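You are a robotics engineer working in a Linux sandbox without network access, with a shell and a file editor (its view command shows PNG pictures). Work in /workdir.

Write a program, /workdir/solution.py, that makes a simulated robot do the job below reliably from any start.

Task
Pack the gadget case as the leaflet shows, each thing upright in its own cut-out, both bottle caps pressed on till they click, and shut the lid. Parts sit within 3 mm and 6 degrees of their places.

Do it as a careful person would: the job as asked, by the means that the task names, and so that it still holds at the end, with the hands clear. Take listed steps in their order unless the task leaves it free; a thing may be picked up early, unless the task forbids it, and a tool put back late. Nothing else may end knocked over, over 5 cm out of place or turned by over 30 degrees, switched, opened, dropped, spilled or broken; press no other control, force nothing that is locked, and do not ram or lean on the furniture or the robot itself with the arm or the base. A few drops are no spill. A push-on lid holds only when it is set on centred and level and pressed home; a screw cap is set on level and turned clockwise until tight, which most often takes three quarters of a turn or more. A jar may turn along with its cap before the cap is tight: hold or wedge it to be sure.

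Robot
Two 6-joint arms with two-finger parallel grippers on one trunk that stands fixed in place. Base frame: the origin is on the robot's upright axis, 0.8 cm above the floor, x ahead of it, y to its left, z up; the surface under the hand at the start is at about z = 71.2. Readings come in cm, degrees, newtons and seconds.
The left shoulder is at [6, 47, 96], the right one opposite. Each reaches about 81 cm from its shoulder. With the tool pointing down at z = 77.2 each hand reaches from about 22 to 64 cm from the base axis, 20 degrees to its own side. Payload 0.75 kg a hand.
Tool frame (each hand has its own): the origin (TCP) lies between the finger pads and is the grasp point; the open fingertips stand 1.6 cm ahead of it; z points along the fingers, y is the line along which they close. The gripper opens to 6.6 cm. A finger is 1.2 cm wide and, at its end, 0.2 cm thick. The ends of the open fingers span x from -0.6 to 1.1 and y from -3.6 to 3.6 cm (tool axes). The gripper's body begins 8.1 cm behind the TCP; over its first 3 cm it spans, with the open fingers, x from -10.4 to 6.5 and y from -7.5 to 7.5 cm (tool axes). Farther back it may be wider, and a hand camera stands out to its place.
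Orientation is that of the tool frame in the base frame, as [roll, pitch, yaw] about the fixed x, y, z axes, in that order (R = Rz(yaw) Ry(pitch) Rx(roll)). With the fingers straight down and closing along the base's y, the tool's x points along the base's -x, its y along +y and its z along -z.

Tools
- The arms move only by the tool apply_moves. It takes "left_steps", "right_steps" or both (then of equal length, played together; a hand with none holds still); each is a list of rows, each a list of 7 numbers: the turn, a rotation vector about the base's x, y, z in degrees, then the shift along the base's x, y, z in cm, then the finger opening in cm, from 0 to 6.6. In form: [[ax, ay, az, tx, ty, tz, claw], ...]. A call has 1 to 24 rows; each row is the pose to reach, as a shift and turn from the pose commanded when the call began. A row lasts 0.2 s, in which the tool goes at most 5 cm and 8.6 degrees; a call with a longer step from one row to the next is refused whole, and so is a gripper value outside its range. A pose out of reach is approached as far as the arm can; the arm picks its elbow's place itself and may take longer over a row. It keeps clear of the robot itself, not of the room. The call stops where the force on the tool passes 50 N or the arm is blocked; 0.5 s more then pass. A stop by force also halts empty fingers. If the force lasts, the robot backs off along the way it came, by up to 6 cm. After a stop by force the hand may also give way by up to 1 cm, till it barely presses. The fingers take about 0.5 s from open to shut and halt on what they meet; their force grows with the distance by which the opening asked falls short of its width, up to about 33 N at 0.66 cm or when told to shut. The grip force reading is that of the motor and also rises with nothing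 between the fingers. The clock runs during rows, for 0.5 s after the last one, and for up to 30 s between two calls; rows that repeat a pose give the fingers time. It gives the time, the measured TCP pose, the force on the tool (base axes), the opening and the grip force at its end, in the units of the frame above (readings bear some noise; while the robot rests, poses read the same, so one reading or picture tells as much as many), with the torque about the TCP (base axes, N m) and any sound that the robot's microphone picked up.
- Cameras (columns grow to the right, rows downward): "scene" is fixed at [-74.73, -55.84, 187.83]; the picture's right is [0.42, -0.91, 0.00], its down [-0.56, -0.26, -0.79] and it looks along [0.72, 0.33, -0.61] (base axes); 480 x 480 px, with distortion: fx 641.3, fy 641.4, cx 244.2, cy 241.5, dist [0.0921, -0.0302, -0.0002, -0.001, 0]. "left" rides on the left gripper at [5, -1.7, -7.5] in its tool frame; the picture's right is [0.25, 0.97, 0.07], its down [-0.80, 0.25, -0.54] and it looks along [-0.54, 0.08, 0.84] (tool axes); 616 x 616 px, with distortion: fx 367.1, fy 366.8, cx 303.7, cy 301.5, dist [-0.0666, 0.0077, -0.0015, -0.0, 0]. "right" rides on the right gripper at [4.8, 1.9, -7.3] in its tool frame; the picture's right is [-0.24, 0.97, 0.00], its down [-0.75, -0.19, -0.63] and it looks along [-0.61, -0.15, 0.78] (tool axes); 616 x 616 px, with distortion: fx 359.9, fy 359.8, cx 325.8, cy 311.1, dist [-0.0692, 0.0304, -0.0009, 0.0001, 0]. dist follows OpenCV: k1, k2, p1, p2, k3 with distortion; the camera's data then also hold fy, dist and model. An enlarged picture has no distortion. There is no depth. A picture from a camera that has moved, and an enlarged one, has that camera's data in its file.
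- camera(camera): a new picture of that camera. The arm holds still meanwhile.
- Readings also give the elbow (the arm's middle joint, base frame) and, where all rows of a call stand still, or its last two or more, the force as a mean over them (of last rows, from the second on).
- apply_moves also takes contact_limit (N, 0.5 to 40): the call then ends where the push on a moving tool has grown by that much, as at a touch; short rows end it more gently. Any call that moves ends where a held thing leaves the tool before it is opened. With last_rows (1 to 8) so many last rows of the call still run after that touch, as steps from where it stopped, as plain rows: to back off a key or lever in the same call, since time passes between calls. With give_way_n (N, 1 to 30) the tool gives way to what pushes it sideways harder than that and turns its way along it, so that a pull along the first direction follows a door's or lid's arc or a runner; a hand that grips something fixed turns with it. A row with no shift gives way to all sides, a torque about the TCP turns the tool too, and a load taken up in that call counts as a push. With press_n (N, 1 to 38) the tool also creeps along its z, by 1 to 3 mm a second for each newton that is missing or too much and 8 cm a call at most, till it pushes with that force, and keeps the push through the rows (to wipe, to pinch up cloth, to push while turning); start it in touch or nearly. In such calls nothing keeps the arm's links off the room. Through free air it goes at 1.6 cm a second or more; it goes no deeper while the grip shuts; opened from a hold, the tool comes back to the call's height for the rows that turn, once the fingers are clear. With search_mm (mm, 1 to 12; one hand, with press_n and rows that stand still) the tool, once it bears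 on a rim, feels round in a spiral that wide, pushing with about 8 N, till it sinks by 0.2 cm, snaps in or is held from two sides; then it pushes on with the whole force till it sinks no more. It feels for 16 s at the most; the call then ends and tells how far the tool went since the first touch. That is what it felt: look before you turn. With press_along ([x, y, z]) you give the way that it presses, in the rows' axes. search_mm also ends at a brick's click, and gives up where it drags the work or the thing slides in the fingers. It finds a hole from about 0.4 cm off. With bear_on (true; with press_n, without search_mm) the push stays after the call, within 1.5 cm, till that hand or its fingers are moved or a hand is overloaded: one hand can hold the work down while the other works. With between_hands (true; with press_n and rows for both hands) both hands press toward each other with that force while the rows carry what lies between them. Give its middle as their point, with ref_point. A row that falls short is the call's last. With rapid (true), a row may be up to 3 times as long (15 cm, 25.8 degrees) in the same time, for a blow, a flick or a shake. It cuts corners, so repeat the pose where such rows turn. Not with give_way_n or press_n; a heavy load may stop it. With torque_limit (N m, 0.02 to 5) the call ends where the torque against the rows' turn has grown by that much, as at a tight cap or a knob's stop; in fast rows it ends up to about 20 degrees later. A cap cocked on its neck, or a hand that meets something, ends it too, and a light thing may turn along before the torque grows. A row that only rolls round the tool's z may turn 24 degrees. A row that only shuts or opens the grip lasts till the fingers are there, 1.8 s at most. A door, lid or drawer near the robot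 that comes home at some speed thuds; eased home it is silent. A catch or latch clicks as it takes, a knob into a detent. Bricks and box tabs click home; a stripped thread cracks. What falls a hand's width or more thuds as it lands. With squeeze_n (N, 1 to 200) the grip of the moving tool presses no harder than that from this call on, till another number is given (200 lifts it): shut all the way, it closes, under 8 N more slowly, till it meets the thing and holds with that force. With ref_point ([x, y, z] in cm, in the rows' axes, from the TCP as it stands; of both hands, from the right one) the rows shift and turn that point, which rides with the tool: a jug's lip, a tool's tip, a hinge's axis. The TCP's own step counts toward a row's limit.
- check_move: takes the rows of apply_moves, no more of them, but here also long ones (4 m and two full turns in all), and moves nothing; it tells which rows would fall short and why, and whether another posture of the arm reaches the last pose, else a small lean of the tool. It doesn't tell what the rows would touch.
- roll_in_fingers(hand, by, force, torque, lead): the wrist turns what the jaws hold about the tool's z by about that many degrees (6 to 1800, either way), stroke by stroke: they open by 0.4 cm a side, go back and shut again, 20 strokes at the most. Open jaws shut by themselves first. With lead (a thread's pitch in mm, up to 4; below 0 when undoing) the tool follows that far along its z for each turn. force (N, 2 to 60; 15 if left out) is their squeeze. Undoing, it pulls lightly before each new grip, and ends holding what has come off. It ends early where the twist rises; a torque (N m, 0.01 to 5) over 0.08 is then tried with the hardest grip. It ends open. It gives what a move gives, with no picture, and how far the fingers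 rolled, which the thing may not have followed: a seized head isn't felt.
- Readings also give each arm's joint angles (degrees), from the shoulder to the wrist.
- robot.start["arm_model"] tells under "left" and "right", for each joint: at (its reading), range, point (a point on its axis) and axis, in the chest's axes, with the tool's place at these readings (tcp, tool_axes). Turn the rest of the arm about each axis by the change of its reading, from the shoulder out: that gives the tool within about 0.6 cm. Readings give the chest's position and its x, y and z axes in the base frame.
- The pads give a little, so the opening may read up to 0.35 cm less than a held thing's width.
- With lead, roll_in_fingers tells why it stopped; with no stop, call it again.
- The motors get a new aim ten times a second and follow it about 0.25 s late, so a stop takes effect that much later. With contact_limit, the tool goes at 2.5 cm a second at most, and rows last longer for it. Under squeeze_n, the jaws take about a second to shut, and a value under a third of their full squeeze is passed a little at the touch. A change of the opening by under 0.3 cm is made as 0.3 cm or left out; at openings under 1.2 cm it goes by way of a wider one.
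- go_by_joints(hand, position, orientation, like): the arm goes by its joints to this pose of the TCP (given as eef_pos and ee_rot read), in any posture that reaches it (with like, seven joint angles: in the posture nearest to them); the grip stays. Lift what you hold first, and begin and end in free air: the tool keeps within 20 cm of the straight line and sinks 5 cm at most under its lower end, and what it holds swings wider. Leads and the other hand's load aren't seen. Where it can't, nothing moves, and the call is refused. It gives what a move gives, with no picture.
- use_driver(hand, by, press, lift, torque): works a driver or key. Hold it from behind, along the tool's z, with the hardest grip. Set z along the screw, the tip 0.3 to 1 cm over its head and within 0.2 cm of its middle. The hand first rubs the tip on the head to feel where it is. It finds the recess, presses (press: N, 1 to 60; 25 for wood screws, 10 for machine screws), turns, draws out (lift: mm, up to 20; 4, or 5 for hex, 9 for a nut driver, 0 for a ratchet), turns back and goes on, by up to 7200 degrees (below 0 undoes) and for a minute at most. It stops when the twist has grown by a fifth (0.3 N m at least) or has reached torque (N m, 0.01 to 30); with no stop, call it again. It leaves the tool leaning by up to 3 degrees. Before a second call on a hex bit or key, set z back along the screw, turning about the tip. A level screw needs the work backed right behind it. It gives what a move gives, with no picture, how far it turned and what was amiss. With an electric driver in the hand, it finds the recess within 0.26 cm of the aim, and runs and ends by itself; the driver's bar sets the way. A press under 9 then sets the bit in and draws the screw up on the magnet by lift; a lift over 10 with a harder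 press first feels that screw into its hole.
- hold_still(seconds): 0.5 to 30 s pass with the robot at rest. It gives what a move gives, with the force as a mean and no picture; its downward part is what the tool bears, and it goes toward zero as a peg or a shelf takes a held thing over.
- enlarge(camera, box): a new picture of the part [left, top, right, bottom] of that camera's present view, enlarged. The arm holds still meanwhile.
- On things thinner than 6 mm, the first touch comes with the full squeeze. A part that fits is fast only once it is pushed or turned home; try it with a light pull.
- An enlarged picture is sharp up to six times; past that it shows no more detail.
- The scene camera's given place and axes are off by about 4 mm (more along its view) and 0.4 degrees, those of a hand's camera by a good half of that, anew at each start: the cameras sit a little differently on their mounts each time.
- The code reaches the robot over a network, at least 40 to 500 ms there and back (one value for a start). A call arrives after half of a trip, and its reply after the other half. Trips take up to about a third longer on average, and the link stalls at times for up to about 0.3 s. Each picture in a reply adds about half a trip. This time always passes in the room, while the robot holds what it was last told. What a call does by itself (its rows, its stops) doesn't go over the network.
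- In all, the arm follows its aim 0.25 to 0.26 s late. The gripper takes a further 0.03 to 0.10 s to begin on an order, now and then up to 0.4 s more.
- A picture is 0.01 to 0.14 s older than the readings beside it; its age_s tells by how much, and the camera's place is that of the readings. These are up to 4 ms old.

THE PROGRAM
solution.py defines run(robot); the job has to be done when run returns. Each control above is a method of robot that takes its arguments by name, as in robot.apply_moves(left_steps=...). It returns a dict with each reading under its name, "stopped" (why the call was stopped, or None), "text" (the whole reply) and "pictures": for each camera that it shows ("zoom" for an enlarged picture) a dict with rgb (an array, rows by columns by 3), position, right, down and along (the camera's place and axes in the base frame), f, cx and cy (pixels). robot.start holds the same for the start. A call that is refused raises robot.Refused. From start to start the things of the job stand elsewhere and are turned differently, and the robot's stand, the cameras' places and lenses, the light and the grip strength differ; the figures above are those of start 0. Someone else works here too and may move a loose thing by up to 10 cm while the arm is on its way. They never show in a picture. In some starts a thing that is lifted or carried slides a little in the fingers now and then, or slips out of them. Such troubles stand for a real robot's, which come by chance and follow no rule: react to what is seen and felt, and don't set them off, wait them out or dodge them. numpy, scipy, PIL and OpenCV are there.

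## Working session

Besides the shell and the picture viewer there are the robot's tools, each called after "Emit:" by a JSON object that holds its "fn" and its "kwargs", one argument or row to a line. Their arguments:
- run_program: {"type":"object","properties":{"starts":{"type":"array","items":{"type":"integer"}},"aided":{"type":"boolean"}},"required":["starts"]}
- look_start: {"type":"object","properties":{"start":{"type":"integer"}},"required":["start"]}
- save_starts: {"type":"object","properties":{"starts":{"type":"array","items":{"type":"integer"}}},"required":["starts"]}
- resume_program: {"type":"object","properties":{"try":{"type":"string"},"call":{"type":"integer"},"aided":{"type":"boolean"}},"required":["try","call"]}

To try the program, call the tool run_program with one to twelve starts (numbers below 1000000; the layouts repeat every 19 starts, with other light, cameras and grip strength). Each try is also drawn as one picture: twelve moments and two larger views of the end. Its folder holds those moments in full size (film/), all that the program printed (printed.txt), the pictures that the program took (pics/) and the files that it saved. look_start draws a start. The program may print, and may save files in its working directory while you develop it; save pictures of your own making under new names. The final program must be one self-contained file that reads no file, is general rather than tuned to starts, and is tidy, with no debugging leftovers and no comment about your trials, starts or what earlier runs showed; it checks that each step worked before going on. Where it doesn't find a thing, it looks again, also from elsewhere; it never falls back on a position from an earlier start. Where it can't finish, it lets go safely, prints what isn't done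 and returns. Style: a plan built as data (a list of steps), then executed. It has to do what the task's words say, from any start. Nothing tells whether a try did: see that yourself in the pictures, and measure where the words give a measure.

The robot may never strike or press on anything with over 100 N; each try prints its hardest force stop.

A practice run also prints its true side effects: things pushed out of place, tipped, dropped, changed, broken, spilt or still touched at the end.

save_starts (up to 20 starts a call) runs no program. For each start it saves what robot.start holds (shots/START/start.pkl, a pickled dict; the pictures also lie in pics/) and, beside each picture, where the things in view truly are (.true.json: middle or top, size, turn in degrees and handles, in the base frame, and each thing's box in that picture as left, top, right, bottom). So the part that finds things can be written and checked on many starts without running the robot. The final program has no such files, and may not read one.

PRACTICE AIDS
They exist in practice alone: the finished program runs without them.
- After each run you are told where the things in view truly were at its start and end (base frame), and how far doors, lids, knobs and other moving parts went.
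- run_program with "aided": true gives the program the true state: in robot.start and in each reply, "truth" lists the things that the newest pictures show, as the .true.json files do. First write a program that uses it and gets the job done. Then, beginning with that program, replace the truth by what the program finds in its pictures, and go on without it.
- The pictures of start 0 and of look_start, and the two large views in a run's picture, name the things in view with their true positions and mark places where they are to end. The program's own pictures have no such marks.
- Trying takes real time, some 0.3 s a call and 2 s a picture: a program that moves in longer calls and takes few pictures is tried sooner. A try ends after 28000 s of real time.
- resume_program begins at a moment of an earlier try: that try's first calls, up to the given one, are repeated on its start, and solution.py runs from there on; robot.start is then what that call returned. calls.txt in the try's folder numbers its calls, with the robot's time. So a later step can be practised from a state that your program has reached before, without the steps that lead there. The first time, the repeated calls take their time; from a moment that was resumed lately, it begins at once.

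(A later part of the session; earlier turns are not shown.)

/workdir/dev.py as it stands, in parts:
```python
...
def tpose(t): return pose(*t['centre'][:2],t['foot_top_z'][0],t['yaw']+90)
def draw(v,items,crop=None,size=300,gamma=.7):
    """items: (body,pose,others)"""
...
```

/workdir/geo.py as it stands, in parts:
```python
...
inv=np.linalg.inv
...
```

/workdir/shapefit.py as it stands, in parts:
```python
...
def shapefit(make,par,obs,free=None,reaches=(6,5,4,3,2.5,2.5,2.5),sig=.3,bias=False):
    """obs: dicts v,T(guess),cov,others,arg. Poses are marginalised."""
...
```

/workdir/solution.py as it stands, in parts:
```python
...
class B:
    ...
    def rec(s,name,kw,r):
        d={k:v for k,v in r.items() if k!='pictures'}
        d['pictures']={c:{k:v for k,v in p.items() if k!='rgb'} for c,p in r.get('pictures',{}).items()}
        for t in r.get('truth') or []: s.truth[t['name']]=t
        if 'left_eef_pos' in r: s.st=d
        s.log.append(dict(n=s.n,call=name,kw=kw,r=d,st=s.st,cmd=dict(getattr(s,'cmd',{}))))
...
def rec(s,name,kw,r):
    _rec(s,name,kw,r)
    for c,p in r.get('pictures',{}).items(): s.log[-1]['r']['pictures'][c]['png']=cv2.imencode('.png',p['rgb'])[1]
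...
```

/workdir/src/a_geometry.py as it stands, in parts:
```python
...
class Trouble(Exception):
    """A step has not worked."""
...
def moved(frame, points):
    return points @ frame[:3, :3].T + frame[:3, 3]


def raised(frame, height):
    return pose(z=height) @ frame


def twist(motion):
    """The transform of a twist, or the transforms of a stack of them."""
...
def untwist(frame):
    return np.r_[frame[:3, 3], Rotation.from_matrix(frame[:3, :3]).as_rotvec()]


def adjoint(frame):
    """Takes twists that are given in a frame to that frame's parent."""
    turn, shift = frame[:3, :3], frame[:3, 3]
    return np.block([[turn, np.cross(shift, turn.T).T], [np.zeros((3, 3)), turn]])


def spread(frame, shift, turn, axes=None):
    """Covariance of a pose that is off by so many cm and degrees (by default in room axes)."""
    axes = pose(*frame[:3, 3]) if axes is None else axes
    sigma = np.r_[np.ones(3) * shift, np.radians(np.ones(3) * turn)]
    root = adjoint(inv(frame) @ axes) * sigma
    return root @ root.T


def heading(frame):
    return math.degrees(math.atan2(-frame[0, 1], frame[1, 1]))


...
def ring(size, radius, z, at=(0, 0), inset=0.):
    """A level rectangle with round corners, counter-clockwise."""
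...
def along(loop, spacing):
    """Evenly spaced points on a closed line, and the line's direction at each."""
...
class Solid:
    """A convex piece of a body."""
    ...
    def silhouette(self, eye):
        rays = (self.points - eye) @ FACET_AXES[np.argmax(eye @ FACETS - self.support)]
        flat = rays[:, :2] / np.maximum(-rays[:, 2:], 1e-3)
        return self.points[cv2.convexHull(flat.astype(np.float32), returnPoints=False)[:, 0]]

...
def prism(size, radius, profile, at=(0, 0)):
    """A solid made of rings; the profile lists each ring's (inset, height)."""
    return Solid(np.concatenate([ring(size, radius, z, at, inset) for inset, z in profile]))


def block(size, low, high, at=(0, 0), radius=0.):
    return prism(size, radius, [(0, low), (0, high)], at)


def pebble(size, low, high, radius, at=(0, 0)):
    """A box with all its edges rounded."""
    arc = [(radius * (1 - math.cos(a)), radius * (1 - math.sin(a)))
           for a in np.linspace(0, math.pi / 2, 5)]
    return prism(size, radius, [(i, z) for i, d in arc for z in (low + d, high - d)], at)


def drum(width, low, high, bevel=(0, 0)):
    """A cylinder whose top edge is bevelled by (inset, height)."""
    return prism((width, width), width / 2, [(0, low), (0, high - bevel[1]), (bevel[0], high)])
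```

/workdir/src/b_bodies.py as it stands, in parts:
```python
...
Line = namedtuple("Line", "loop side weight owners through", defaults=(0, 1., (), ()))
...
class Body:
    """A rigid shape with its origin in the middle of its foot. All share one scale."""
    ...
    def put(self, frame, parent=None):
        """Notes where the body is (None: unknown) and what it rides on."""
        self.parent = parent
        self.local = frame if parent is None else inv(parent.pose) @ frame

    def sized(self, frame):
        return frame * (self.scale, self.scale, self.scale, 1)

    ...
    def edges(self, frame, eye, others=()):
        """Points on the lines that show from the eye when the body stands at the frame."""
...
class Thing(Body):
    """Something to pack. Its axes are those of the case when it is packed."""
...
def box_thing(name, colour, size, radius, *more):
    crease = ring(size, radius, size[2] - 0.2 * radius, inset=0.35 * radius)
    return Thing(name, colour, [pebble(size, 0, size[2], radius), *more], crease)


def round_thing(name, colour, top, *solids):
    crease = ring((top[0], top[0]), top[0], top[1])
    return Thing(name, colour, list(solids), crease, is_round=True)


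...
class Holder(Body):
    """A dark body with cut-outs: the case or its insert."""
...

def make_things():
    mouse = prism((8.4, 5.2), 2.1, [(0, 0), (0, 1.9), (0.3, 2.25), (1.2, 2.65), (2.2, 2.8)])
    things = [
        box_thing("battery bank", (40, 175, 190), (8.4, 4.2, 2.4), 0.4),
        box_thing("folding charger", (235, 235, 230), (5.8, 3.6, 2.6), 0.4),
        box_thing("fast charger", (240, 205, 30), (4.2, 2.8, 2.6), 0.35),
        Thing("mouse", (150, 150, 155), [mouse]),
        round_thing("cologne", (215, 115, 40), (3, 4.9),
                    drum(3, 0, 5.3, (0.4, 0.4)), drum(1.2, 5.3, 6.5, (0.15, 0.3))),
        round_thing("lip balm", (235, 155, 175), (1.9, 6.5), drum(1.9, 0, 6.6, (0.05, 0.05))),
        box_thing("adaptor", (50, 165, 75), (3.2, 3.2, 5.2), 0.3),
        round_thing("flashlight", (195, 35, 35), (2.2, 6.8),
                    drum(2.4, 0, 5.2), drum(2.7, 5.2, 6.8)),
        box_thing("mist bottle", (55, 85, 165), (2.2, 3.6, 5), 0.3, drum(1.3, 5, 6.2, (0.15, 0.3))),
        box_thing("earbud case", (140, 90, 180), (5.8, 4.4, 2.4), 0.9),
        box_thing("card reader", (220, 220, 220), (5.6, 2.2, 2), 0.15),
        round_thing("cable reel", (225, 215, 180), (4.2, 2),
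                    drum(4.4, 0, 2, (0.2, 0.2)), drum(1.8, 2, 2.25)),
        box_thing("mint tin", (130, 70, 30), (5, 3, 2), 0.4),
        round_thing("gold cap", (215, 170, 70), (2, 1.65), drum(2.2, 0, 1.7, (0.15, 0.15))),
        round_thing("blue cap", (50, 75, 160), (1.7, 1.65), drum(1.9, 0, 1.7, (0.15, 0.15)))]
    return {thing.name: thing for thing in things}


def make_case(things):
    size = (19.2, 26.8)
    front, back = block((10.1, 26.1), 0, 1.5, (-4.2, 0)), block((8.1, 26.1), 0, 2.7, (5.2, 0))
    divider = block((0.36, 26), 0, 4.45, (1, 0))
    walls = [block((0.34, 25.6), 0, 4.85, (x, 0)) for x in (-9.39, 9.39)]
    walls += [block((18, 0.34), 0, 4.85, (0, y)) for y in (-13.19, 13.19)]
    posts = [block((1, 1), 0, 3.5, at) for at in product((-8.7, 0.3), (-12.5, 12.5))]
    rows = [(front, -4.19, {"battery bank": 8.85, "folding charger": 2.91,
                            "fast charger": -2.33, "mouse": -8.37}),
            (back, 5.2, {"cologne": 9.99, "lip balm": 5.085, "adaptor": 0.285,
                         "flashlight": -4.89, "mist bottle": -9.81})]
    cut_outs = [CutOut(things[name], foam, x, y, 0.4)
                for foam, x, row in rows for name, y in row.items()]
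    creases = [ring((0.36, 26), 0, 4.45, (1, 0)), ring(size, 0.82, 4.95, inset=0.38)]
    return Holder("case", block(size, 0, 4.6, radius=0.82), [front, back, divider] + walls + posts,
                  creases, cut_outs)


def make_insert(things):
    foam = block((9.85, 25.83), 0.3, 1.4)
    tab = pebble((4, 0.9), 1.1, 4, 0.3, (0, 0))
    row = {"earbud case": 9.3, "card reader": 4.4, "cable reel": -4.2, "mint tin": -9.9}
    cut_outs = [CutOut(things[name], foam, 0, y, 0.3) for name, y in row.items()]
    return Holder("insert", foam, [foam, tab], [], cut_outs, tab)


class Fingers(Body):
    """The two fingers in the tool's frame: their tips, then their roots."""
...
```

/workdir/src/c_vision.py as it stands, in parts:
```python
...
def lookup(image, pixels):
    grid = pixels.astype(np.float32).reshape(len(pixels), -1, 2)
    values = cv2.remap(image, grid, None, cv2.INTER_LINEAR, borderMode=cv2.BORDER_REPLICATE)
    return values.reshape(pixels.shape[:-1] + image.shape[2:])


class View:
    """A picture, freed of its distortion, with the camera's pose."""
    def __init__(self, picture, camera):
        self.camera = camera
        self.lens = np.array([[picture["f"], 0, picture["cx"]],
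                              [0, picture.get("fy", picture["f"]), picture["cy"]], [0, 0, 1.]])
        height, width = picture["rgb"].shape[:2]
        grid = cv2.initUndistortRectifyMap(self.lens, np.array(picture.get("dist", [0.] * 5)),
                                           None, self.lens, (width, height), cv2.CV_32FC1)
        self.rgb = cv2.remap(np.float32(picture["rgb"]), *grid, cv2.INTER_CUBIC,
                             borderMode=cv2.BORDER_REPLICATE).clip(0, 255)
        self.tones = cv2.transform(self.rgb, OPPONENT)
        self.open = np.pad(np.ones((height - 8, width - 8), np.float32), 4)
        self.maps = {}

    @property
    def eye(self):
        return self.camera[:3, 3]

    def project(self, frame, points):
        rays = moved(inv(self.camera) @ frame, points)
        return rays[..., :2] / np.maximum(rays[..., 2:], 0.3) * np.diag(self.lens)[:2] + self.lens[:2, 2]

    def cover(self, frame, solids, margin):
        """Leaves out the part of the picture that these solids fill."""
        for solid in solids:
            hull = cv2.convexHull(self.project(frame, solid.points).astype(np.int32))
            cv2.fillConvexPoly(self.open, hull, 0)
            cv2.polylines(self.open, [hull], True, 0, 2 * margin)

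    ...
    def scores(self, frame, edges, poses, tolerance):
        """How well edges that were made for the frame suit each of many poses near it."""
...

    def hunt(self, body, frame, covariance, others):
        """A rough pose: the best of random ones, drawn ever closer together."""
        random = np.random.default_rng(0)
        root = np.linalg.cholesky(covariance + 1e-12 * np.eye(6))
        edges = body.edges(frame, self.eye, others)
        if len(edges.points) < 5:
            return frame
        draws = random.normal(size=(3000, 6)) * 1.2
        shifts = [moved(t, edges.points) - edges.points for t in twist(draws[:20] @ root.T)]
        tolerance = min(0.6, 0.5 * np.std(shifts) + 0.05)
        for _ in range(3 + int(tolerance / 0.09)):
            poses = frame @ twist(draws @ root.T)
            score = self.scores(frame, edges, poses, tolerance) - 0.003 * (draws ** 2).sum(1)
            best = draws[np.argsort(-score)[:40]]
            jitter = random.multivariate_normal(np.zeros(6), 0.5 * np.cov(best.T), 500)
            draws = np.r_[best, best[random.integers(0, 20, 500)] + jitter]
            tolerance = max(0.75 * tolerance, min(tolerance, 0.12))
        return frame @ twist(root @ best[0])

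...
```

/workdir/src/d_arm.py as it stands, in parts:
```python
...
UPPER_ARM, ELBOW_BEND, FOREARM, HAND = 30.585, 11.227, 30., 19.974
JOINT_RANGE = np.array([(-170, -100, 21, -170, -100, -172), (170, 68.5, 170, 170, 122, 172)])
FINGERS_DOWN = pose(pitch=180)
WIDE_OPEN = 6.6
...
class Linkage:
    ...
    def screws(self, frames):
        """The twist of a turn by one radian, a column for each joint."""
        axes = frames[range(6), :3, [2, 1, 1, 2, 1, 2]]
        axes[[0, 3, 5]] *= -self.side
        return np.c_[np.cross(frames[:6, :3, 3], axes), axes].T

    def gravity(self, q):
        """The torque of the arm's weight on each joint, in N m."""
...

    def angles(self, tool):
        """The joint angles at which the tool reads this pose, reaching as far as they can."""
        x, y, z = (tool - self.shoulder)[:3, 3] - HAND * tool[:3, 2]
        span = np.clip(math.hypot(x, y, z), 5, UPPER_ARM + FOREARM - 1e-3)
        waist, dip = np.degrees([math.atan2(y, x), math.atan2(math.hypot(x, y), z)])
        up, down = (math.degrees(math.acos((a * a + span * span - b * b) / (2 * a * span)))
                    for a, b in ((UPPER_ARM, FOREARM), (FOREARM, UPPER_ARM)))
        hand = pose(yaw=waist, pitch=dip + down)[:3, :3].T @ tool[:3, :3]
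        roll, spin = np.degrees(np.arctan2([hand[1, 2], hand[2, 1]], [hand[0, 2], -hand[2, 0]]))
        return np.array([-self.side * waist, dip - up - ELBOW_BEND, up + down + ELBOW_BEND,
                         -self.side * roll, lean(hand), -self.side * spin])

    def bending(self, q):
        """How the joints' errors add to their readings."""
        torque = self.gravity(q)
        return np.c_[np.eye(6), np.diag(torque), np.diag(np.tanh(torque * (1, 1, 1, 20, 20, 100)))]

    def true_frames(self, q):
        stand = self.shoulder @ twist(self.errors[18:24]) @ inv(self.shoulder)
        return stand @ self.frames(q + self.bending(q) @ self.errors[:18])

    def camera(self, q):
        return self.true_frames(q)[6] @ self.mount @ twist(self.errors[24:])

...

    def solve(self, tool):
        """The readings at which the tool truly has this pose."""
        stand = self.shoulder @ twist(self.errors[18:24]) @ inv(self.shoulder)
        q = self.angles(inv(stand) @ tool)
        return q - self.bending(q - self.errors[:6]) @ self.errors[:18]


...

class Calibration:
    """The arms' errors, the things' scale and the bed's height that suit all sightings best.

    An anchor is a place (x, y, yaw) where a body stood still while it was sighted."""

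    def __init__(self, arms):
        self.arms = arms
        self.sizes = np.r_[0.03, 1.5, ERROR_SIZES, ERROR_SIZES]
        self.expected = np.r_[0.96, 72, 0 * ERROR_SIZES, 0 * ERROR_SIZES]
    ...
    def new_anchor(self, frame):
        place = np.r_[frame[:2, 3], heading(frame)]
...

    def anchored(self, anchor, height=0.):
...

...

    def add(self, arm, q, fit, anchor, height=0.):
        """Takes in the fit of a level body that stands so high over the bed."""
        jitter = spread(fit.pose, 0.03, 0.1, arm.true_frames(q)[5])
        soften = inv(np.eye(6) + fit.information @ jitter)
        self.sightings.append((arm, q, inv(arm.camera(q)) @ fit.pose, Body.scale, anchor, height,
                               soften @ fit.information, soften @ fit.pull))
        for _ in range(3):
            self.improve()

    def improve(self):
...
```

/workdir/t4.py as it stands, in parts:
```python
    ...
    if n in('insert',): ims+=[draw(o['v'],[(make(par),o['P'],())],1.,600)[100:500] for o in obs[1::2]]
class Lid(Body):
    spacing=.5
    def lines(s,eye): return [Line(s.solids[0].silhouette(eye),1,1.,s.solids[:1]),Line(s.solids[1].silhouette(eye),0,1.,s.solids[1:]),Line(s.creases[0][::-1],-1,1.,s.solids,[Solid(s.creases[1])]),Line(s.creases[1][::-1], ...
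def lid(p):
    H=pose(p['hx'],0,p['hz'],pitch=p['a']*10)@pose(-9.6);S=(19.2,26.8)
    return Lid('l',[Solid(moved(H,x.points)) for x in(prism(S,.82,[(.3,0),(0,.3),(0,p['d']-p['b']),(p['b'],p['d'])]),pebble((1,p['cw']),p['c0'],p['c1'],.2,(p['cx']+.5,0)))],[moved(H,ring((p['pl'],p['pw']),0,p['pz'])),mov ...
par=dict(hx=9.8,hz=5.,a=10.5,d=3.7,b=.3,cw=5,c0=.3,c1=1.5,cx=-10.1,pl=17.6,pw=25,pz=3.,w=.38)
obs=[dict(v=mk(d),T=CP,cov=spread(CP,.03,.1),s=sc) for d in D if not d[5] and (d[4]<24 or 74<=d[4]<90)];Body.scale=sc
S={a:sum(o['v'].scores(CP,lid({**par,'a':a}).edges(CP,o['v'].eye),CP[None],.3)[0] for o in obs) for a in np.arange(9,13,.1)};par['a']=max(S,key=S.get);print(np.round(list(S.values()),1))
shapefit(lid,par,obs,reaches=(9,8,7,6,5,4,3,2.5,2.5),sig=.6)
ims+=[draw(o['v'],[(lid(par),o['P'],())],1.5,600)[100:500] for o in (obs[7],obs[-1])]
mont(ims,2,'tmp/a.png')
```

View /workdir/tmp/a.png

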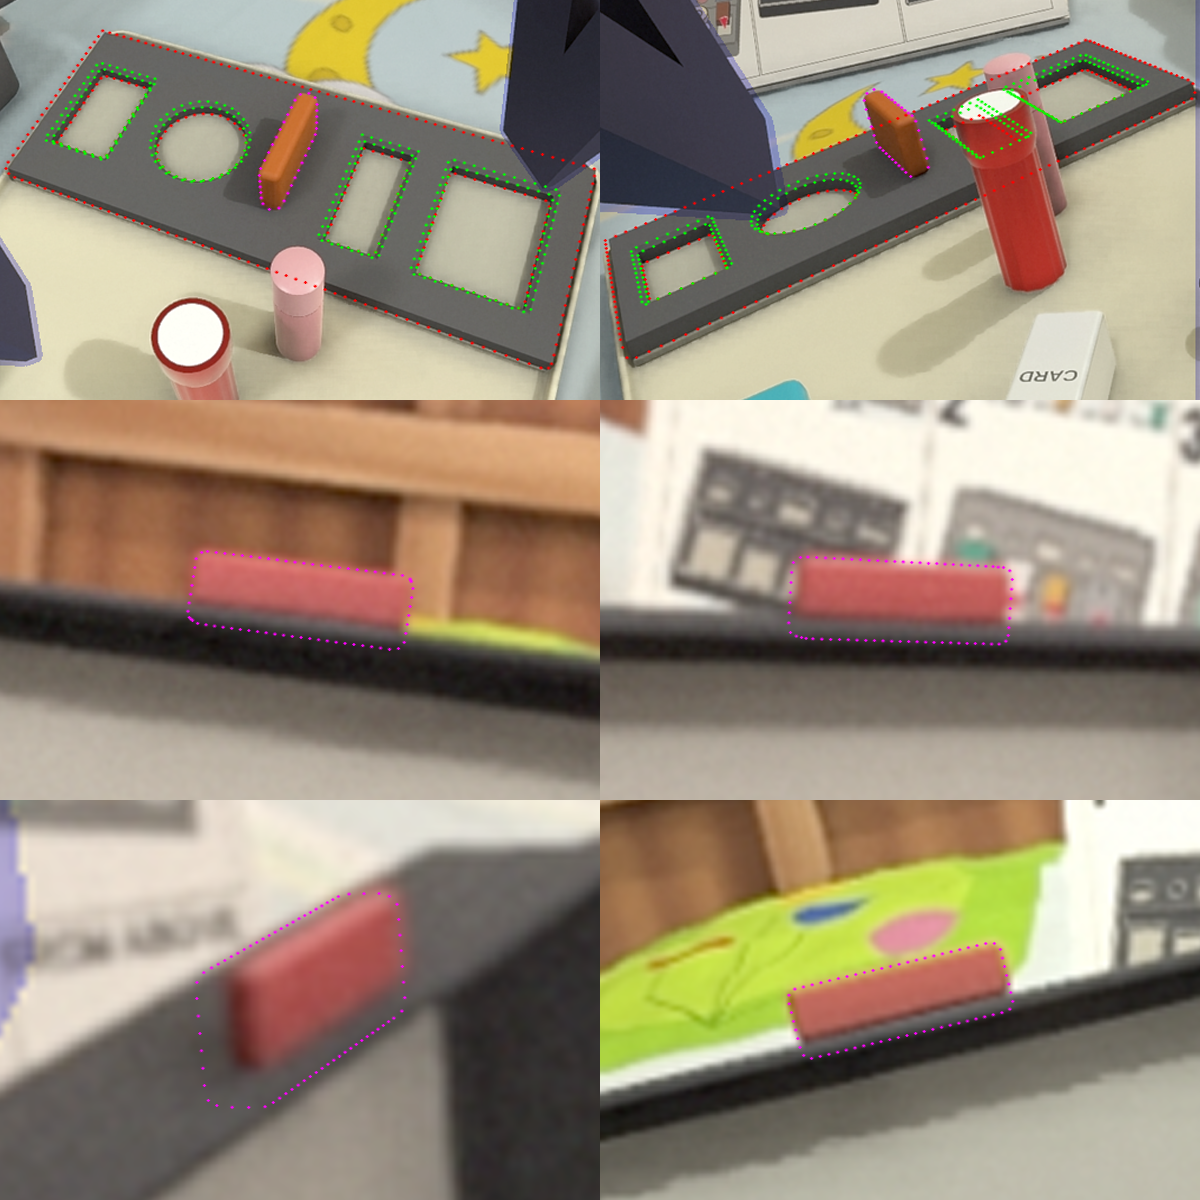

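```bash
cd /workdir && python - <<'E'
s=open('src/b_bodies.py').read()
a=s.index('def make_things');b=s.index('def make_case')
s=s[:a]+'''class Lid(Body):
    """The case's lid, its origin on the hinge. It has a light lining and a pull tab."""

    spacing = 0.6
    HINGE = np.array([9.76, 0, 5.03])

    def __init__(self):
        size, at = (19.2, 26.8), (-9.6, 0)
        shell = prism(size, 0.82, [(0.3, 0), (0, 0.3), (0, 3.55), (0.25, 3.8)], at)
        super().__init__("lid", [shell, block((1.3, 4.9), 0.3, 0.9, (-19.8, 0))])
        self.lining, self.mouth = ring((16.87, 24.49), 0, 3.46, at), ring(size, 0.82, 0, at, 0.25)
        self.angle = None

    def lines(self, eye):
        return [Line(self.solids[0].silhouette(eye), 1, 0.5, self.solids[:1]),
                Line(self.solids[1].silhouette(eye), 0, 1., self.solids[1:]),
                Line(self.lining[::-1], -1, 1., self.solids if eye[2] < 0 else (), [Solid(self.mouth)])]

    def opened(self, case, angle):
        return case.pose @ pose(*self.HINGE * self.scale, pitch=angle)


def make_things():
    mouse = prism((8.4, 5.2), 2.03, [(0, 0), (0, 1.88), (0.3, 2.3), (1.2, 2.67), (2.2, 2.8)])
    things = [
        box_thing("battery bank", (40, 175, 190), (8.4, 4.2, 2.4), 0.5),
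        box_thing("folding charger", (235, 235, 230), (5.8, 3.6, 2.6), 0.4),
        box_thing("fast charger", (240, 205, 30), (4.2, 2.8, 2.6), 0.43),
        Thing("mouse", (150, 150, 155), [mouse]),
        round_thing("cologne", (215, 115, 40), (3, 4.97),
                    drum(3, 0, 5.28, (0.27, 0.3)), drum(1.2, 5.28, 6.5, (0.17, 0.35))),
        round_thing("lip balm", (235, 155, 175), (1.9, 6.5), drum(1.9, 0, 6.6, (0.05, 0.05))),
        box_thing("adaptor", (50, 165, 75), (3.2, 3.2, 5.2), 0.31),
        round_thing("flashlight", (195, 35, 35), (2.23, 6.8),
                    drum(2.4, 0, 5.28), drum(2.7, 5.28, 6.8)),
        box_thing("mist bottle", (55, 85, 165), (2.2, 3.6, 4.97), 0.3,
                  drum(1.2, 4.97, 6.2, (0.17, 0.35))),
        box_thing("earbud case", (140, 90, 180), (5.8, 4.4, 2.4), 0.93),
        box_thing("card reader", (220, 220, 220), (5.6, 2.2, 2), 0.2),
        round_thing("cable reel", (225, 215, 180), (4.4, 1.97),
                    drum(4.4, 0, 2.1, (0.13, 0.13)), drum(1.77, 2.1, 2.25)),
        box_thing("mint tin", (130, 70, 30), (5, 3, 2), 0.42),
        round_thing("gold cap", (215, 170, 70), (1.92, 1.7), drum(2.2, 0, 1.7, (0.14, 0.14))),
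        round_thing("blue cap", (50, 75, 160), (1.62, 1.7), drum(1.9, 0, 1.7, (0.14, 0.14)))]
    return {thing.name: thing for thing in things}


'''+s[b:]
s=s.replace("size[2] - 0.2 * radius, inset=0.35 * radius","size[2] - 0.22 * radius, inset=0.22 * radius")
s=s.replace("block((9.85, 25.83), 0.3, 1.4)","block((9.82, 25.83), 0.3, 1.1)").replace("pebble((4, 0.9), 1.1, 4, 0.3, (0, 0))","pebble((5, 1), 1, 4, 0.35, (0, 0.08))").replace('9.3, "card reader": 4.4, "cable reel": -4.2, "mint tin": -9.9','9.23, "card reader": 3.96, "cable reel": -4.6, "mint tin": -10.18')
s=s.replace('''    return Holder("case", block(size, 0, 4.6, radius=0.82), [front, back, divider] + walls + posts,
                  creases, cut_outs)''','''    hull = prism(size, 0.82, [(0, 0), (0, 4.55), (0.3, 4.9)])
    return Holder("case", hull, [front, back, divider] + walls + posts, creases, cut_outs)''')
open('src/b_bodies.py','w').write(s)

s=open('src/d_arm.py').read()
a=s.index('    def angles(');b=s.index('    def bending')
s=s[:a]+'''    def angles(self, tool):
        """The joint angles for a pose of the tool (or for many), stretched out if it is too far."""
        x, y, z = np.moveaxis((tool - self.shoulder)[..., :3, 3] - HAND * tool[..., :3, 2], -1, 0)
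        span = np.clip(np.sqrt(x * x + y * y + z * z), 5, UPPER_ARM + FOREARM - 1e-3)
        waist, dip = np.arctan2(y, x), np.arctan2(np.hypot(x, y), z)
        up, down = (np.arccos((a * a + span * span - b * b) / (2 * a * span))
                    for a, b in ((UPPER_ARM, FOREARM), (FOREARM, UPPER_ARM)))
        (cw, sw), (cd, sd) = ((np.cos(a), np.sin(a)) for a in (waist, dip + down))
        x, y, z = np.moveaxis(tool[..., :3, :3], (-2, -1), (0, 1))
        x, y = cw * x + sw * y, cw * y - sw * x
        x, z = cd * x - sd * z, sd * x + cd * z
        q = [-self.side * waist, dip - up, up + down, -self.side * np.arctan2(y[2], x[2]),
             np.arccos(np.clip(z[2], -1, 1)), -self.side * np.arctan2(z[1], -z[0])]
        return np.degrees(np.stack(q, -1)) + (0, -ELBOW_BEND, ELBOW_BEND, 0, 0, 0)

'''+s[b:]
a=s.index('    def true_frames');b=s.index('    def camera(')
s=s[:a]+'''    def stand(self):
        return self.shoulder @ twist(self.errors[18:24]) @ inv(self.shoulder)

    def true_frames(self, q):
        return self.stand() @ self.frames(q + self.bending(q) @ self.errors[:18])

'''+s[b:]
a=s.index('    def solve(');b=s.index('class Calibration')
s=s[:a]+'''    def solve_roughly(self, tools):
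        return self.angles(inv(self.stand()) @ tools) - self.errors[:6]

    def solve(self, tool):
        """The readings at which the tool truly has this pose."""
        q = self.solve_roughly(tool)
        return q - self.bending(q)[:, 6:] @ self.errors[6:18]


def leeway(q):
    """The least angle by which a joint stays within its range."""
    return np.minimum(q - JOINT_RANGE[0], JOINT_RANGE[1] - q).min(-1)


def eased(count):
    """Shares of a way that starts and ends gently."""
    share = np.arange(1, count + 1) / count
    return share * share * (3 - 2 * share)


class Arm(Linkage):
    """Drives an arm, making up for the sag and the friction of its joints."""

    GIVE = np.array([0.3, 0.154, 0.16, 0.9, 0.7, 0])
    FRICTION = np.array([0.27, 0.2, 0.4, 0.12, 0.03, 0.28])
    LOAD_FRICTION = np.array([0, 0.068, 0, 0, 0, 0])

    def __init__(self, robot, name):
        super().__init__(1 if name == "left" else -1, None)
        self.robot, self.name = robot, name
        self.claw, self.load, self.aim = WIDE_OPEN, None, None
        self.read(robot.start)
        picture = robot.start["pictures"][name]
        camera = pose(*picture["position"])
        axes = np.c_[picture["right"], picture["down"], picture["along"]]
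        camera[:3, :3] = Rotation.from_matrix(axes).as_matrix()
        self.mount = inv(self.reading) @ camera

    @property
    def pose(self):
        return self.true_frames(self.q)[6]

    def read(self, reply):
        self.reading = pose(*reply[self.name + "_eef_pos"], *reply[self.name + "_ee_rot"][::-1])
        self.q = self.angles(self.reading)
        self.opening = reply[self.name + "_grip_width"]

    def take_aim(self, rise):
        """Gives the motors a known aim a little above the tool, for rows count from their aim."""
        aim = raised(self.reading, rise)
        self.aim = np.clip(self.angles(aim), *JOINT_RANGE)
        aim = self.frames(self.aim)[6]
        self.read(self.robot.go_by_joints(
            hand=self.name, position=aim[:3, 3].tolist(), like=np.insert(self.aim, 2, 0).tolist(),
            orientation=Rotation.from_matrix(aim[:3, :3]).as_euler("xyz", degrees=True).tolist()))

    def send(self, aims, **options):
        """Plays one row for each aim of the joints, and returns the reply's text."""
        before, rows = self.frames(self.aim)[6], []
        for aim in aims:
            tool = self.frames(aim)[6]
            turn = np.degrees(untwist(tool @ inv(before))[3:])
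            rows.append(np.r_[turn, (tool - before)[:3, 3], self.claw].round(5).tolist())
        reply = self.robot.apply_moves(**{self.name + "_steps": rows}, **options)
        self.read(reply)
        self.aim = aims[-1]
        if reply["stopped"] or "out of reach" in reply["text"]:
            self.take_aim(1.5)
            raise Trouble(f"the {self.name} arm stopped: {reply['stopped'] or 'out of reach'}")
        return reply["text"]

    def follow(self, path, push=0., insist=False):
        """Goes through these readings and ends pushing down with so many newtons.

        With insist, a joint that is already led by more than its friction is led further."""
        last, aims = self.q, []
        lead = self.aim - self.q + self.GIVE * self.gravity(self.q)
        least, most = np.minimum(lead, 0) * insist, np.maximum(lead, 0) * insist
        for k, q in enumerate(path):
            frames = self.frames(q)
            tip, force = moved(frames[6], Fingers.TIP), np.array([0, 0, -push * (k + 1) / len(path)])
            torque = self.gravity(q) - np.r_[force, np.cross(tip, force)] @ self.screws(frames) / 100
            band = self.FRICTION + self.LOAD_FRICTION * abs(torque)
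            step = q - last
            lead = np.clip(lead + 12 * step, np.minimum(-band, least), np.maximum(band, most))
            aims.append(q - self.GIVE * torque + lead)
            last = q
        return self.send(aims + aims[-1:])

    def swing(self, goal):
        """Turns the joints evenly to these readings."""
        start = self.q
        tools = [self.frames(q)[6] for q in np.linspace(start, goal, 11)]
        steps = np.array([untwist(inv(a) @ b) for a, b in zip(tools, tools[1:])])
        rows = 15 * max(norm(steps[:, :3], axis=1).max() / 3.3, norm(steps[:, 3:], axis=1).max() / 0.115)
        legs = 1 + int(rows / 20)
        for end in np.linspace(start, goal, legs + 1)[1:]:
            self.follow(self.q + np.outer(eased(3 + int(rows / legs)), end - self.q))

    def glide(self, goal, speed=8., push=0.):
        """Takes the tool straight to a pose, at so many cm a second."""
        start = self.pose
        way = untwist(inv(start) @ goal)
        rows = min(23, 3 + int(max(5 * norm(way[:3]) / speed, 16 * norm(way[3:]))))
        path = np.array([self.solve(tool) for tool in start @ twist(np.outer(eased(rows), way))])
        if leeway(path[-1]) < -1:
            raise Trouble(f"the {self.name} arm does not reach")
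        return self.follow(path, push)

    def settle(self, goal, point, within):
        """Steers a point that rides on the tool to right over its goal, by the easy wrist joints."""
        for _ in range(5):
            frames = self.true_frames(self.q)
            at = moved(frames[6], point)
            miss = np.r_[(moved(goal, point) - at)[:2], untwist(goal @ inv(frames[6]))[5]]
            if norm(miss * (1, 1, 3)) < within:
                return
            rates = (adjoint(pose(*-at)) @ self.screws(frames))[[0, 1, 5]]
            ease = np.array([1, 1, 1, 30, 30, 30] if norm(miss[:2]) > 0.7 else [0, 0, 0, 1, 1, 1])
            change = np.degrees(ease * (rates.T @ np.linalg.solve(rates * ease @ rates.T, miss)))
            self.follow([self.q + np.clip(change, -2.5, 2.5)], insist=True)

    def grip(self, opening, squeeze=200):
        self.claw = float(np.clip(opening, 0, WIDE_OPEN))
        return self.send([self.aim] * 4, squeeze_n=squeeze)

    def look(self):
        """A new view, without the part that the fingers fill."""
        view = View(self.robot.camera(camera=self.name)["pictures"][self.name], self.camera(self.q))
        view.cover(view.camera @ inv(self.mount), Fingers(self.opening).solids, 5)
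        view.arm, view.q = self, self.q
        return view

    def balls(self, opening):
        """Centres and radii of balls that fill the hand, in the tool's frame."""
        balls = [(*self.mount[:3, 3], 1.8), (-8, 0, -12.7, 3.6), (-5, 0, -13.5, 3.1),
                 (0, 0, -12.5, 3.8), (0, 0, -16, 3.8), (0, 0, -20, 4.5)]
        balls += [(x, y, -9.6, 1.8) for x in (-1.2, 0.8) for y in np.linspace(-6.4, 6.4, 9)]
        for solid in Fingers(opening).solids:
            sections = solid.points.reshape(-1, 4, 3)[:, [0, 1, 3, 2]]
            sections = np.concatenate([sections, (sections + np.roll(sections, 1, 1))[:, ::2] / 2], 1)
            for a, b in zip(sections, sections[1:]):
                count = 12 if len(sections) == 2 else 3
                balls += [(*point, 0) for point in np.linspace(a, b, count).reshape(-1, 3)]
        return np.array(balls)


'''+s[b:]
s=s.replace('''        jitter = spread(fit.pose, 0.03, 0.1, arm.true_frames(q)[5])
''','''        ray = (inv(fit.pose) @ arm.camera(q))[:3, 3]
        error = 0.08 / body.size.max()
        jitter = (spread(fit.pose, 0.03, 0.1, arm.true_frames(q)[5])
                  + spread(fit.pose, 0.02, math.degrees(error)))
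        jitter[:3, :3] += error ** 2 * np.outer(ray, ray)
''').replace("def add(self, arm, q, fit, anchor, height=0.):","def add(self, view, body, fit, anchor, height=0.):").replace('''over the bed."""
        ray = (inv(fit.pose) @ arm.camera(q))''','''over the bed."""
        arm, q = view.arm, view.q
        ray = (inv(fit.pose) @ view.camera)''').replace("inv(arm.camera(q)) @ fit.pose, Body","inv(view.camera) @ fit.pose, Body").replace('''        for _ in range(3):
            self.improve()
''','')
s=s.replace("[(-170, -100, 21, -170, -100, -172), (170, 68.5, 170, 170, 122, 172)]","[(-170, -100, 21, -170, 5, -172), (170, 68.5, 170, 170, 122, 172)]")
open('src/d_arm.py','w').write(s)

s=open('src/c_vision.py').read()
a=s.index('    def hunt(')
s=s[:a]+'''    def sweep(self, body, turns, centre, reach, grid, count):
        """The best few poses of a body, out of these turns at every place round the centre."""
        tiles = math.ceil(reach / (16 * grid))
        side = 2 * reach / tiles
        cells = np.array(list(product(np.arange(grid - side, side, 2 * grid) / 2, repeat=2)))
        found = []
        for corner in product((np.arange(tiles) + 0.5) * side - reach, repeat=2):
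            middle = centre + np.r_[corner, 0]
            places = middle + np.pad(cells, ((0, 0), (0, 1)))
            for turn in turns:
                frame = pose(*middle) @ turn
                likely = places[self.may_show(body, places + moved(turn, body.size * (0, 0, 0.5)))]
                if len(likely):
                    poses = np.tile(turn, (len(likely), 1, 1))
                    poses[:, :3, 3] += likely
                    score = self.scores(frame, body.edges(frame, self.eye), poses, grid)
                    found.append((score.max(), poses[score.argmax()]))
        best = []
        for score, frame in sorted(found, key=lambda entry: -entry[0]):
            if score > 0.05 and all(norm((frame - other)[:3, 3]) > 4 * grid for other in best):
                best.append(frame)
        return best[:count]

    def may_show(self, body, points):
        return lookup(self.open, self.project(np.eye(4), points)) > 0.5

'''+s[a:]
s=s.replace("        self.maps = {}\n","        self.maps = {}\n        self.arm = self.q = None\n")
open('src/c_vision.py','w').write(s)
E
cat > src/e_space.py <<'E'
# ---------------------------------------------------------------- keeping clear

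TRAY_FLOOR = 0.42
TALLEST = 7.3
ROOM = 1.6


def skin(body, frame):
    """Balls of no size on a body's outline, for clearance tests."""
    rings = [along(ring(body.size, body.size[0] * body.is_round, z), 0.8)[0]
             for z in np.linspace(0, body.solids[0].points[:, 2].max(), 3)]
    return np.pad(moved(body.sized(frame), np.concatenate(rings)), ((0, 0), (0, 1)))


class Obstacles:
    """The bodies where they are now, over a level floor."""

    def __init__(self, bodies, floor):
        self.floor = floor
        pieces = [(body.pose, body.scale, solid) for body in bodies for solid in body.solids]
        corners = [moved(frame, scale * solid.points) for frame, scale, solid in pieces]
        self.low, self.high = (np.reshape([f(c, 0) for c in corners], (-1, 3)) for f in (np.min, np.max))
        self.facets = np.reshape([frame[:3, :3] @ FACETS for frame, _, _ in pieces], (-1,) + FACETS.shape)
        self.support = np.reshape([(c @ f).max(0) for c, f in zip(corners, self.facets)],
                                  (-1, FACETS.shape[1]))

    def clearance(self, frames, balls):
        """The gap, up to ROOM, round a forearm and the balls that ride on its tool."""
        centres = np.r_[moved(frames[6], balls[:, :3]), np.linspace(*frames[2:4, :3, 3], 7)]
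        radii = np.r_[balls[:, 3], [4.] * 7]
        reach = (radii + ROOM)[:, None, None]
        i, j = np.nonzero(((centres[:, None] + reach > self.low)
                           & (centres[:, None] - reach < self.high)).all(2))
        gaps = ((centres[i, None] @ self.facets[j])[:, 0] - self.support[j]).max(1) - radii[i]
        return min(gaps.min(initial=ROOM), (centres[:, 2] - radii).min() - self.floor)


def route(arm, goal, obstacles, balls):
    """Joint readings to pass on a clear way to the goal: the shortest of some random detours."""
    lever = np.array([1, 0.9, 0.6, 0.3, 0.3, 0.2])

    def clearance(q):
        frames = arm.true_frames(q)
        return min(obstacles.clearance(frames, balls), frames[6, 0, 3] - 17)

    ends = [(q, clearance(q)) for q in (arm.q, goal)]

    def is_clear(way):
        points = np.concatenate([np.linspace(a, b, 2 + int(norm((b - a) * lever) / 1.5))
                                 for a, b in zip(way, way[1:])])
        return all(clearance(q) > min(ROOM, *(gap + 0.1 * norm((q - end) * lever)
                                              for end, gap in ends)) - 0.4
                   for q in random.permutation(points))

    random = np.random.default_rng(0)
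    ways = [np.array([arm.q, goal])]
    for size in np.linspace(2, 22, 400):
        shares = np.sort(random.uniform(-0.15, 1.15, random.integers(1, 3))).clip(0, 1)
        detour = random.normal((0, -1, 0.5, 0, 0, 0), (0.3, 0.6, 0.7, 0.3, 0.7, 1.5), (len(shares), 6))
        stops = arm.q + np.outer(shares, goal - arm.q) + size * detour
        ways.append(np.array([arm.q, *stops.clip(JOINT_RANGE[0] + 3, JOINT_RANGE[1] - 3), goal]))
    for way in sorted(ways, key=lambda w: norm(np.diff(w, axis=0) * lever, axis=1).sum() + 4 * len(w)):
        if is_clear(way):
            return way[1:]
    raise Trouble(f"the {arm.name} arm has no clear way")
E
cat > src/f_scene.py <<'E'
# ---------------------------------------------------------------- knowing where things are

class Scene:
    """What is known of the things on the bed, and the looking that keeps it true."""

    def __init__(self, robot):
        self.arms = [Arm(robot, "left"), Arm(robot, "right")]
        self.calibration = Calibration(self.arms)
        self.things = make_things()
        self.case, self.lid = make_case(self.things), Lid()
        self.insert = self.things["insert"] = make_insert(self.things)
        self.case_anchor = None
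        self.trays, self.fences = [], []

    @property
    def bed(self):
        return self.calibration.bed

    def bodies(self, *left_out):
        return [body for body in (self.case, self.lid, *self.things.values())
                if body.local is not None and body not in left_out]

    def home(self, arm):
        return arm.angles(pose(26, 42 * arm.side, 104) @ FINGERS_DOWN)

    def travel(self, arm, goal):
        """Takes an arm to these readings over the tops of the things, the other one out of its way."""
        other = self.arms[arm is self.arms[0]]
        if abs(other.q - self.home(other)).max() > 5 and abs(goal - self.home(arm)).max() > 5:
            self.travel(other, self.home(other))
        balls = arm.balls(arm.opening)
        if arm.load:
            balls = np.r_[balls, skin(arm.load, arm.load.local)]
        lowest = (moved(arm.pose, balls[:, :3])[:, 2] - balls[:, 3]).min()
        if lowest < self.bed + TALLEST + 0.5:
            arm.glide(raised(arm.pose, self.bed + TALLEST + ROOM - lowest))
        for q in route(arm, goal, Obstacles(self.bodies(arm.load) + self.fences, self.bed + TALLEST), balls):
            arm.swing(q)

    def view_from(self, arm, target, turn=0., slope=20., distance=30., flipped=False):
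        """A view of the target from as near the wanted side as the arm can get.

        The sight is turned from the arm's own direction and slopes away from straight down."""
        reach = (target - arm.shoulder[:3, 3])[:2]
        yaw = math.degrees(math.atan2(reach[1], reach[0])) + turn * arm.side
        sight = arm.mount[:3, :3] @ (0, -0.29, 0.957)
        hand = FINGERS_DOWN @ pose(yaw=180 * flipped, pitch=math.degrees(math.asin(-sight[0])))
        obstacles = Obstacles(self.bodies(arm.load) + self.fences, self.bed + TALLEST + 1)
        balls = arm.balls(arm.opening) + (0, 0, 0, 1.5)
        if arm.load:
            balls = np.r_[balls, skin(arm.load, arm.load.local)]
        changes = product(range(-60, 61, 15), range(-20, 41, 5), range(-8, 13, 4))
        for more_yaw, more_slope, farther in sorted(changes, key=lambda c: norm(np.divide(c, (15, 5, 3)))):
            tool = (pose(*target, yaw + more_yaw, -slope - more_slope) @ hand
                    @ pose(*-arm.mount[:3, 3] - (distance + farther) * sight))
            q = arm.solve(tool)
            if leeway(q) > 3 and tool[0, 3] > 20 and obstacles.clearance(arm.true_frames(q), balls) > 1:
                self.travel(arm, q)
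                return arm.look()
        raise Trouble(f"the {arm.name} arm finds nowhere to look from")

    def measure_mount(self, arm):
        """Finds where the camera sits on the hand from the fingertips before a light ground."""
        found = []
        for opening, x, y in ((3, 38, 30), (4.5, 38, 30), (2, 42, 22), (3, 33, 25), (2, 45, 33), (4, 33, 10)):
            arm.grip(opening)
            self.travel(arm, arm.angles(pose(x - 8, y * arm.side, 103, pitch=12) @ FINGERS_DOWN))
            view = arm.look()
            view.camera, view.open[4:-4, 4:-4] = arm.mount, 1
            fit = view.fit(Fingers(arm.opening), np.eye(4), spread(np.eye(4), 0.3, 0.03, arm.mount))
            if fit.match > 0.75:
                if any(norm((fit.pose - other)[:3, 3]) < 0.1 for other in found):
                    arm.mount = inv(fit.pose) @ arm.mount
                    arm.grip(WIDE_OPEN)
                    return
                found.append(fit.pose)
        raise Trouble(f"the {arm.name} camera does not show its fingers")

    def note_case(self, view, fit):
        """Takes in a sighting of the case, and brings the view in line with what was learnt."""
        self.case_anchor = self.case_anchor or self.calibration.new_anchor(fit.pose)
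        self.calibration.add(view, self.case, fit, self.case_anchor)
        for _ in range(3):
            self.calibration.improve()
        self.case.put(self.calibration.anchored(self.case_anchor))
        view.camera = view.arm.camera(view.q)

    def search_case(self, view, centre, reach, doubt):
        turns = [pose(z=z, yaw=yaw) for yaw in range(-60, 61, 5) for z in (-doubt, 0, doubt)]
        wrist = view.arm.true_frames(view.q)[5]
        fits = [view.fit(self.case, guess, spread(guess, 0.5 * doubt + 0.3, (doubt, doubt, 3)))
                for guess in view.sweep(self.case, turns, centre, reach, 0.8, 4)]
        return max((fit for fit in fits if fit.match > 0.5 and fit.seen > 40),
                   key=lambda fit: fit.match, default=None)

    def lid_angle(self, views, angles):
        frames = [self.lid.opened(self.case, angle) for angle in angles]
        for view in views:
            view.camera = view.arm.camera(view.q)
        score = [sum(view.scores(frame, self.lid.edges(frame, view.eye), frame[None], 0.3)[0]
                     for view in views) for frame in frames]
        self.lid.angle = angles[np.argmax(score)]
        self.lid.put(frames[np.argmax(score)], self.case)

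    def calibrate(self, arm):
        """Shows the case to the arm's camera from several sides."""
        self.measure_mount(arm)
        views = []
        for turn, slope, distance, flipped in ((35, 28, 42, False), (50, 35, 24, False),
                                               (0, 30, 26, False), (-30, 25, 28, False),
                                               (45, 12, 28, True), (40, 45, 38, False)):
            known = self.case.local is not None
            centre = self.case.pose[:3, 3] if known else np.array([46, 0, self.bed])
            view = self.view_from(arm, centre - (2, 0, 0), turn, slope, distance if known else 44, flipped)
            fit = None
            if known:
                doubt = 1 if views else 3
                fit = view.fit(self.case, self.case.pose,
                               spread(self.case.pose, 0.3 * doubt, doubt, arm.true_frames(arm.q)[5]))
            if not (fit and fit.match > 0.5):
                fit = self.search_case(view, centre, 20, 2.5)
                self.case_anchor = None if fit else self.case_anchor
            if fit:
                self.note_case(view, fit)
                views.append(view)
                self.lid_angle(views, np.arange(85, 135.))
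        if len(views) < 4:
            raise Trouble(f"the {arm.name} camera does not find the case")

    def survey(self, arm):
        centre = moved(self.case.pose, np.array([0, 31. * arm.side, 1]))
        for turn, slope, distance, flipped in ((0, 12, 36, False), (65, 28, 36, False), (-65, 25, 36, False)):
            self.view_from(arm, centre, turn, slope, distance, flipped)
E
cat > src/z_run.py <<'E'
def run(robot):
    scene = Scene(robot)
    for arm in scene.arms:
        arm.take_aim(max(2, 100 - arm.reading[2, 3]))
    for arm in scene.arms:
        arm.swing(scene.home(arm))
    for arm in scene.arms:
        scene.calibrate(arm)
        scene.survey(arm)
    print('scale %.3f bed %.2f'%(Body.scale,scene.bed),scene.case.pose[:2,3].round(1),round(heading(scene.case.pose),1),'lid',scene.lid.angle,'anchors',(len(scene.calibration.values)-62)//3)
E
cat > rec.py <<'E'


# ======== development recorder (not part of the final program)
import pickle as _pk, time as _time, traceback as _tb
_LOG=[];_NOTES=[];_OV={}
def note(*a):
    _NOTES.append('[%d] '%(len(_LOG)-1)+' '.join(str(np.round(x,2)) if isinstance(x,(np.ndarray,float,np.floating)) else str(x) for x in a))
class _Rec:
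    def __init__(s,r): s._r=r;s.start=r.start;s.Refused=r.Refused;s._add('start',{},r.start)
    def _add(s,name,kw,r):
        d=dict(r);d['pictures']={c:{**{k:v for k,v in p.items() if k!='rgb'},'png':cv2.imencode('.png',p['rgb'])[1]} for c,p in r.get('pictures',{}).items()}
        _LOG.append((name,kw,d))
        snd=[l for l in r['text'].split('\n') if l.lower().startswith(('sound','heard')) or 'thud' in l or 'click' in l or 'out of reach' in l] if name!='start' else []
        if snd or r.get('stopped'): note('REPLY',r.get('stopped'),snd)
    def __getattr__(s,name):
        def call(**kw):
            try: r=getattr(s._r,name)(**kw)
            except s._r.Refused as e: _LOG.append((name,kw,str(e)));note('REFUSED',name,e);raise
            s._add(name,kw,r);return r
        return call
_look=Arm.look;_fit=View.fit;_run=run
def _look2(s):
    v=_look(s);v.n=len(_LOG)-1;return v
def _fit2(s,body,guess,cov,others=(),*a,**k):
    f=_fit(s,body,guess,cov,others,*a,**k);d=untwist(inv(guess)@f.pose);n=getattr(s,'n',0)
    note('   fit v%d'%n,body.name,'m%.2f s%.0f'%(f.match,f.seen),(f.pose-guess)[:3,3],np.degrees(d[3:]).round(1))
    e=body.edges(f.pose,s.eye,others);_OV.setdefault(n,[]).append((body.name,f.match,np.float32(s.project(f.pose,e.points)),f.pose,guess,s.camera,Body.scale));return f
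Arm.look=_look2;View.fit=_fit2
def run(robot):
    t0=_time.time();c0=_time.process_time()
    try: _run(_Rec(robot))
    except Exception: print(_tb.format_exc()[-900:]);note(_tb.format_exc())
    print('calls',len(_LOG),'pics',sum(l[0]=='camera' for l in _LOG),'real %.0f cpu %.0f'%(_time.time()-t0,_time.process_time()-c0))
    _pk.dump((_LOG,_OV),open('log.pkl','wb'));open('notes.txt','w').write('\n'.join(_NOTES)+'\n')
E
cat > build.sh <<'E'
#!/bin/sh
# build.sh [dev]
cd /workdir; python - "$@" <<'P'
import glob,sys
s='\n\n'.join(open(f).read() for f in sorted(glob.glob('src/[a-z]_*.py')))
for f in sys.argv[1:]: s+='\n\n'+open(f).read()
open('solution.py','w').write(s);compile(s,'solution.py','exec');print(s.count('\n'),'lines')
P
E
chmod +x build.sh; ./build.sh rec.py
```

```text
1084 lines
```

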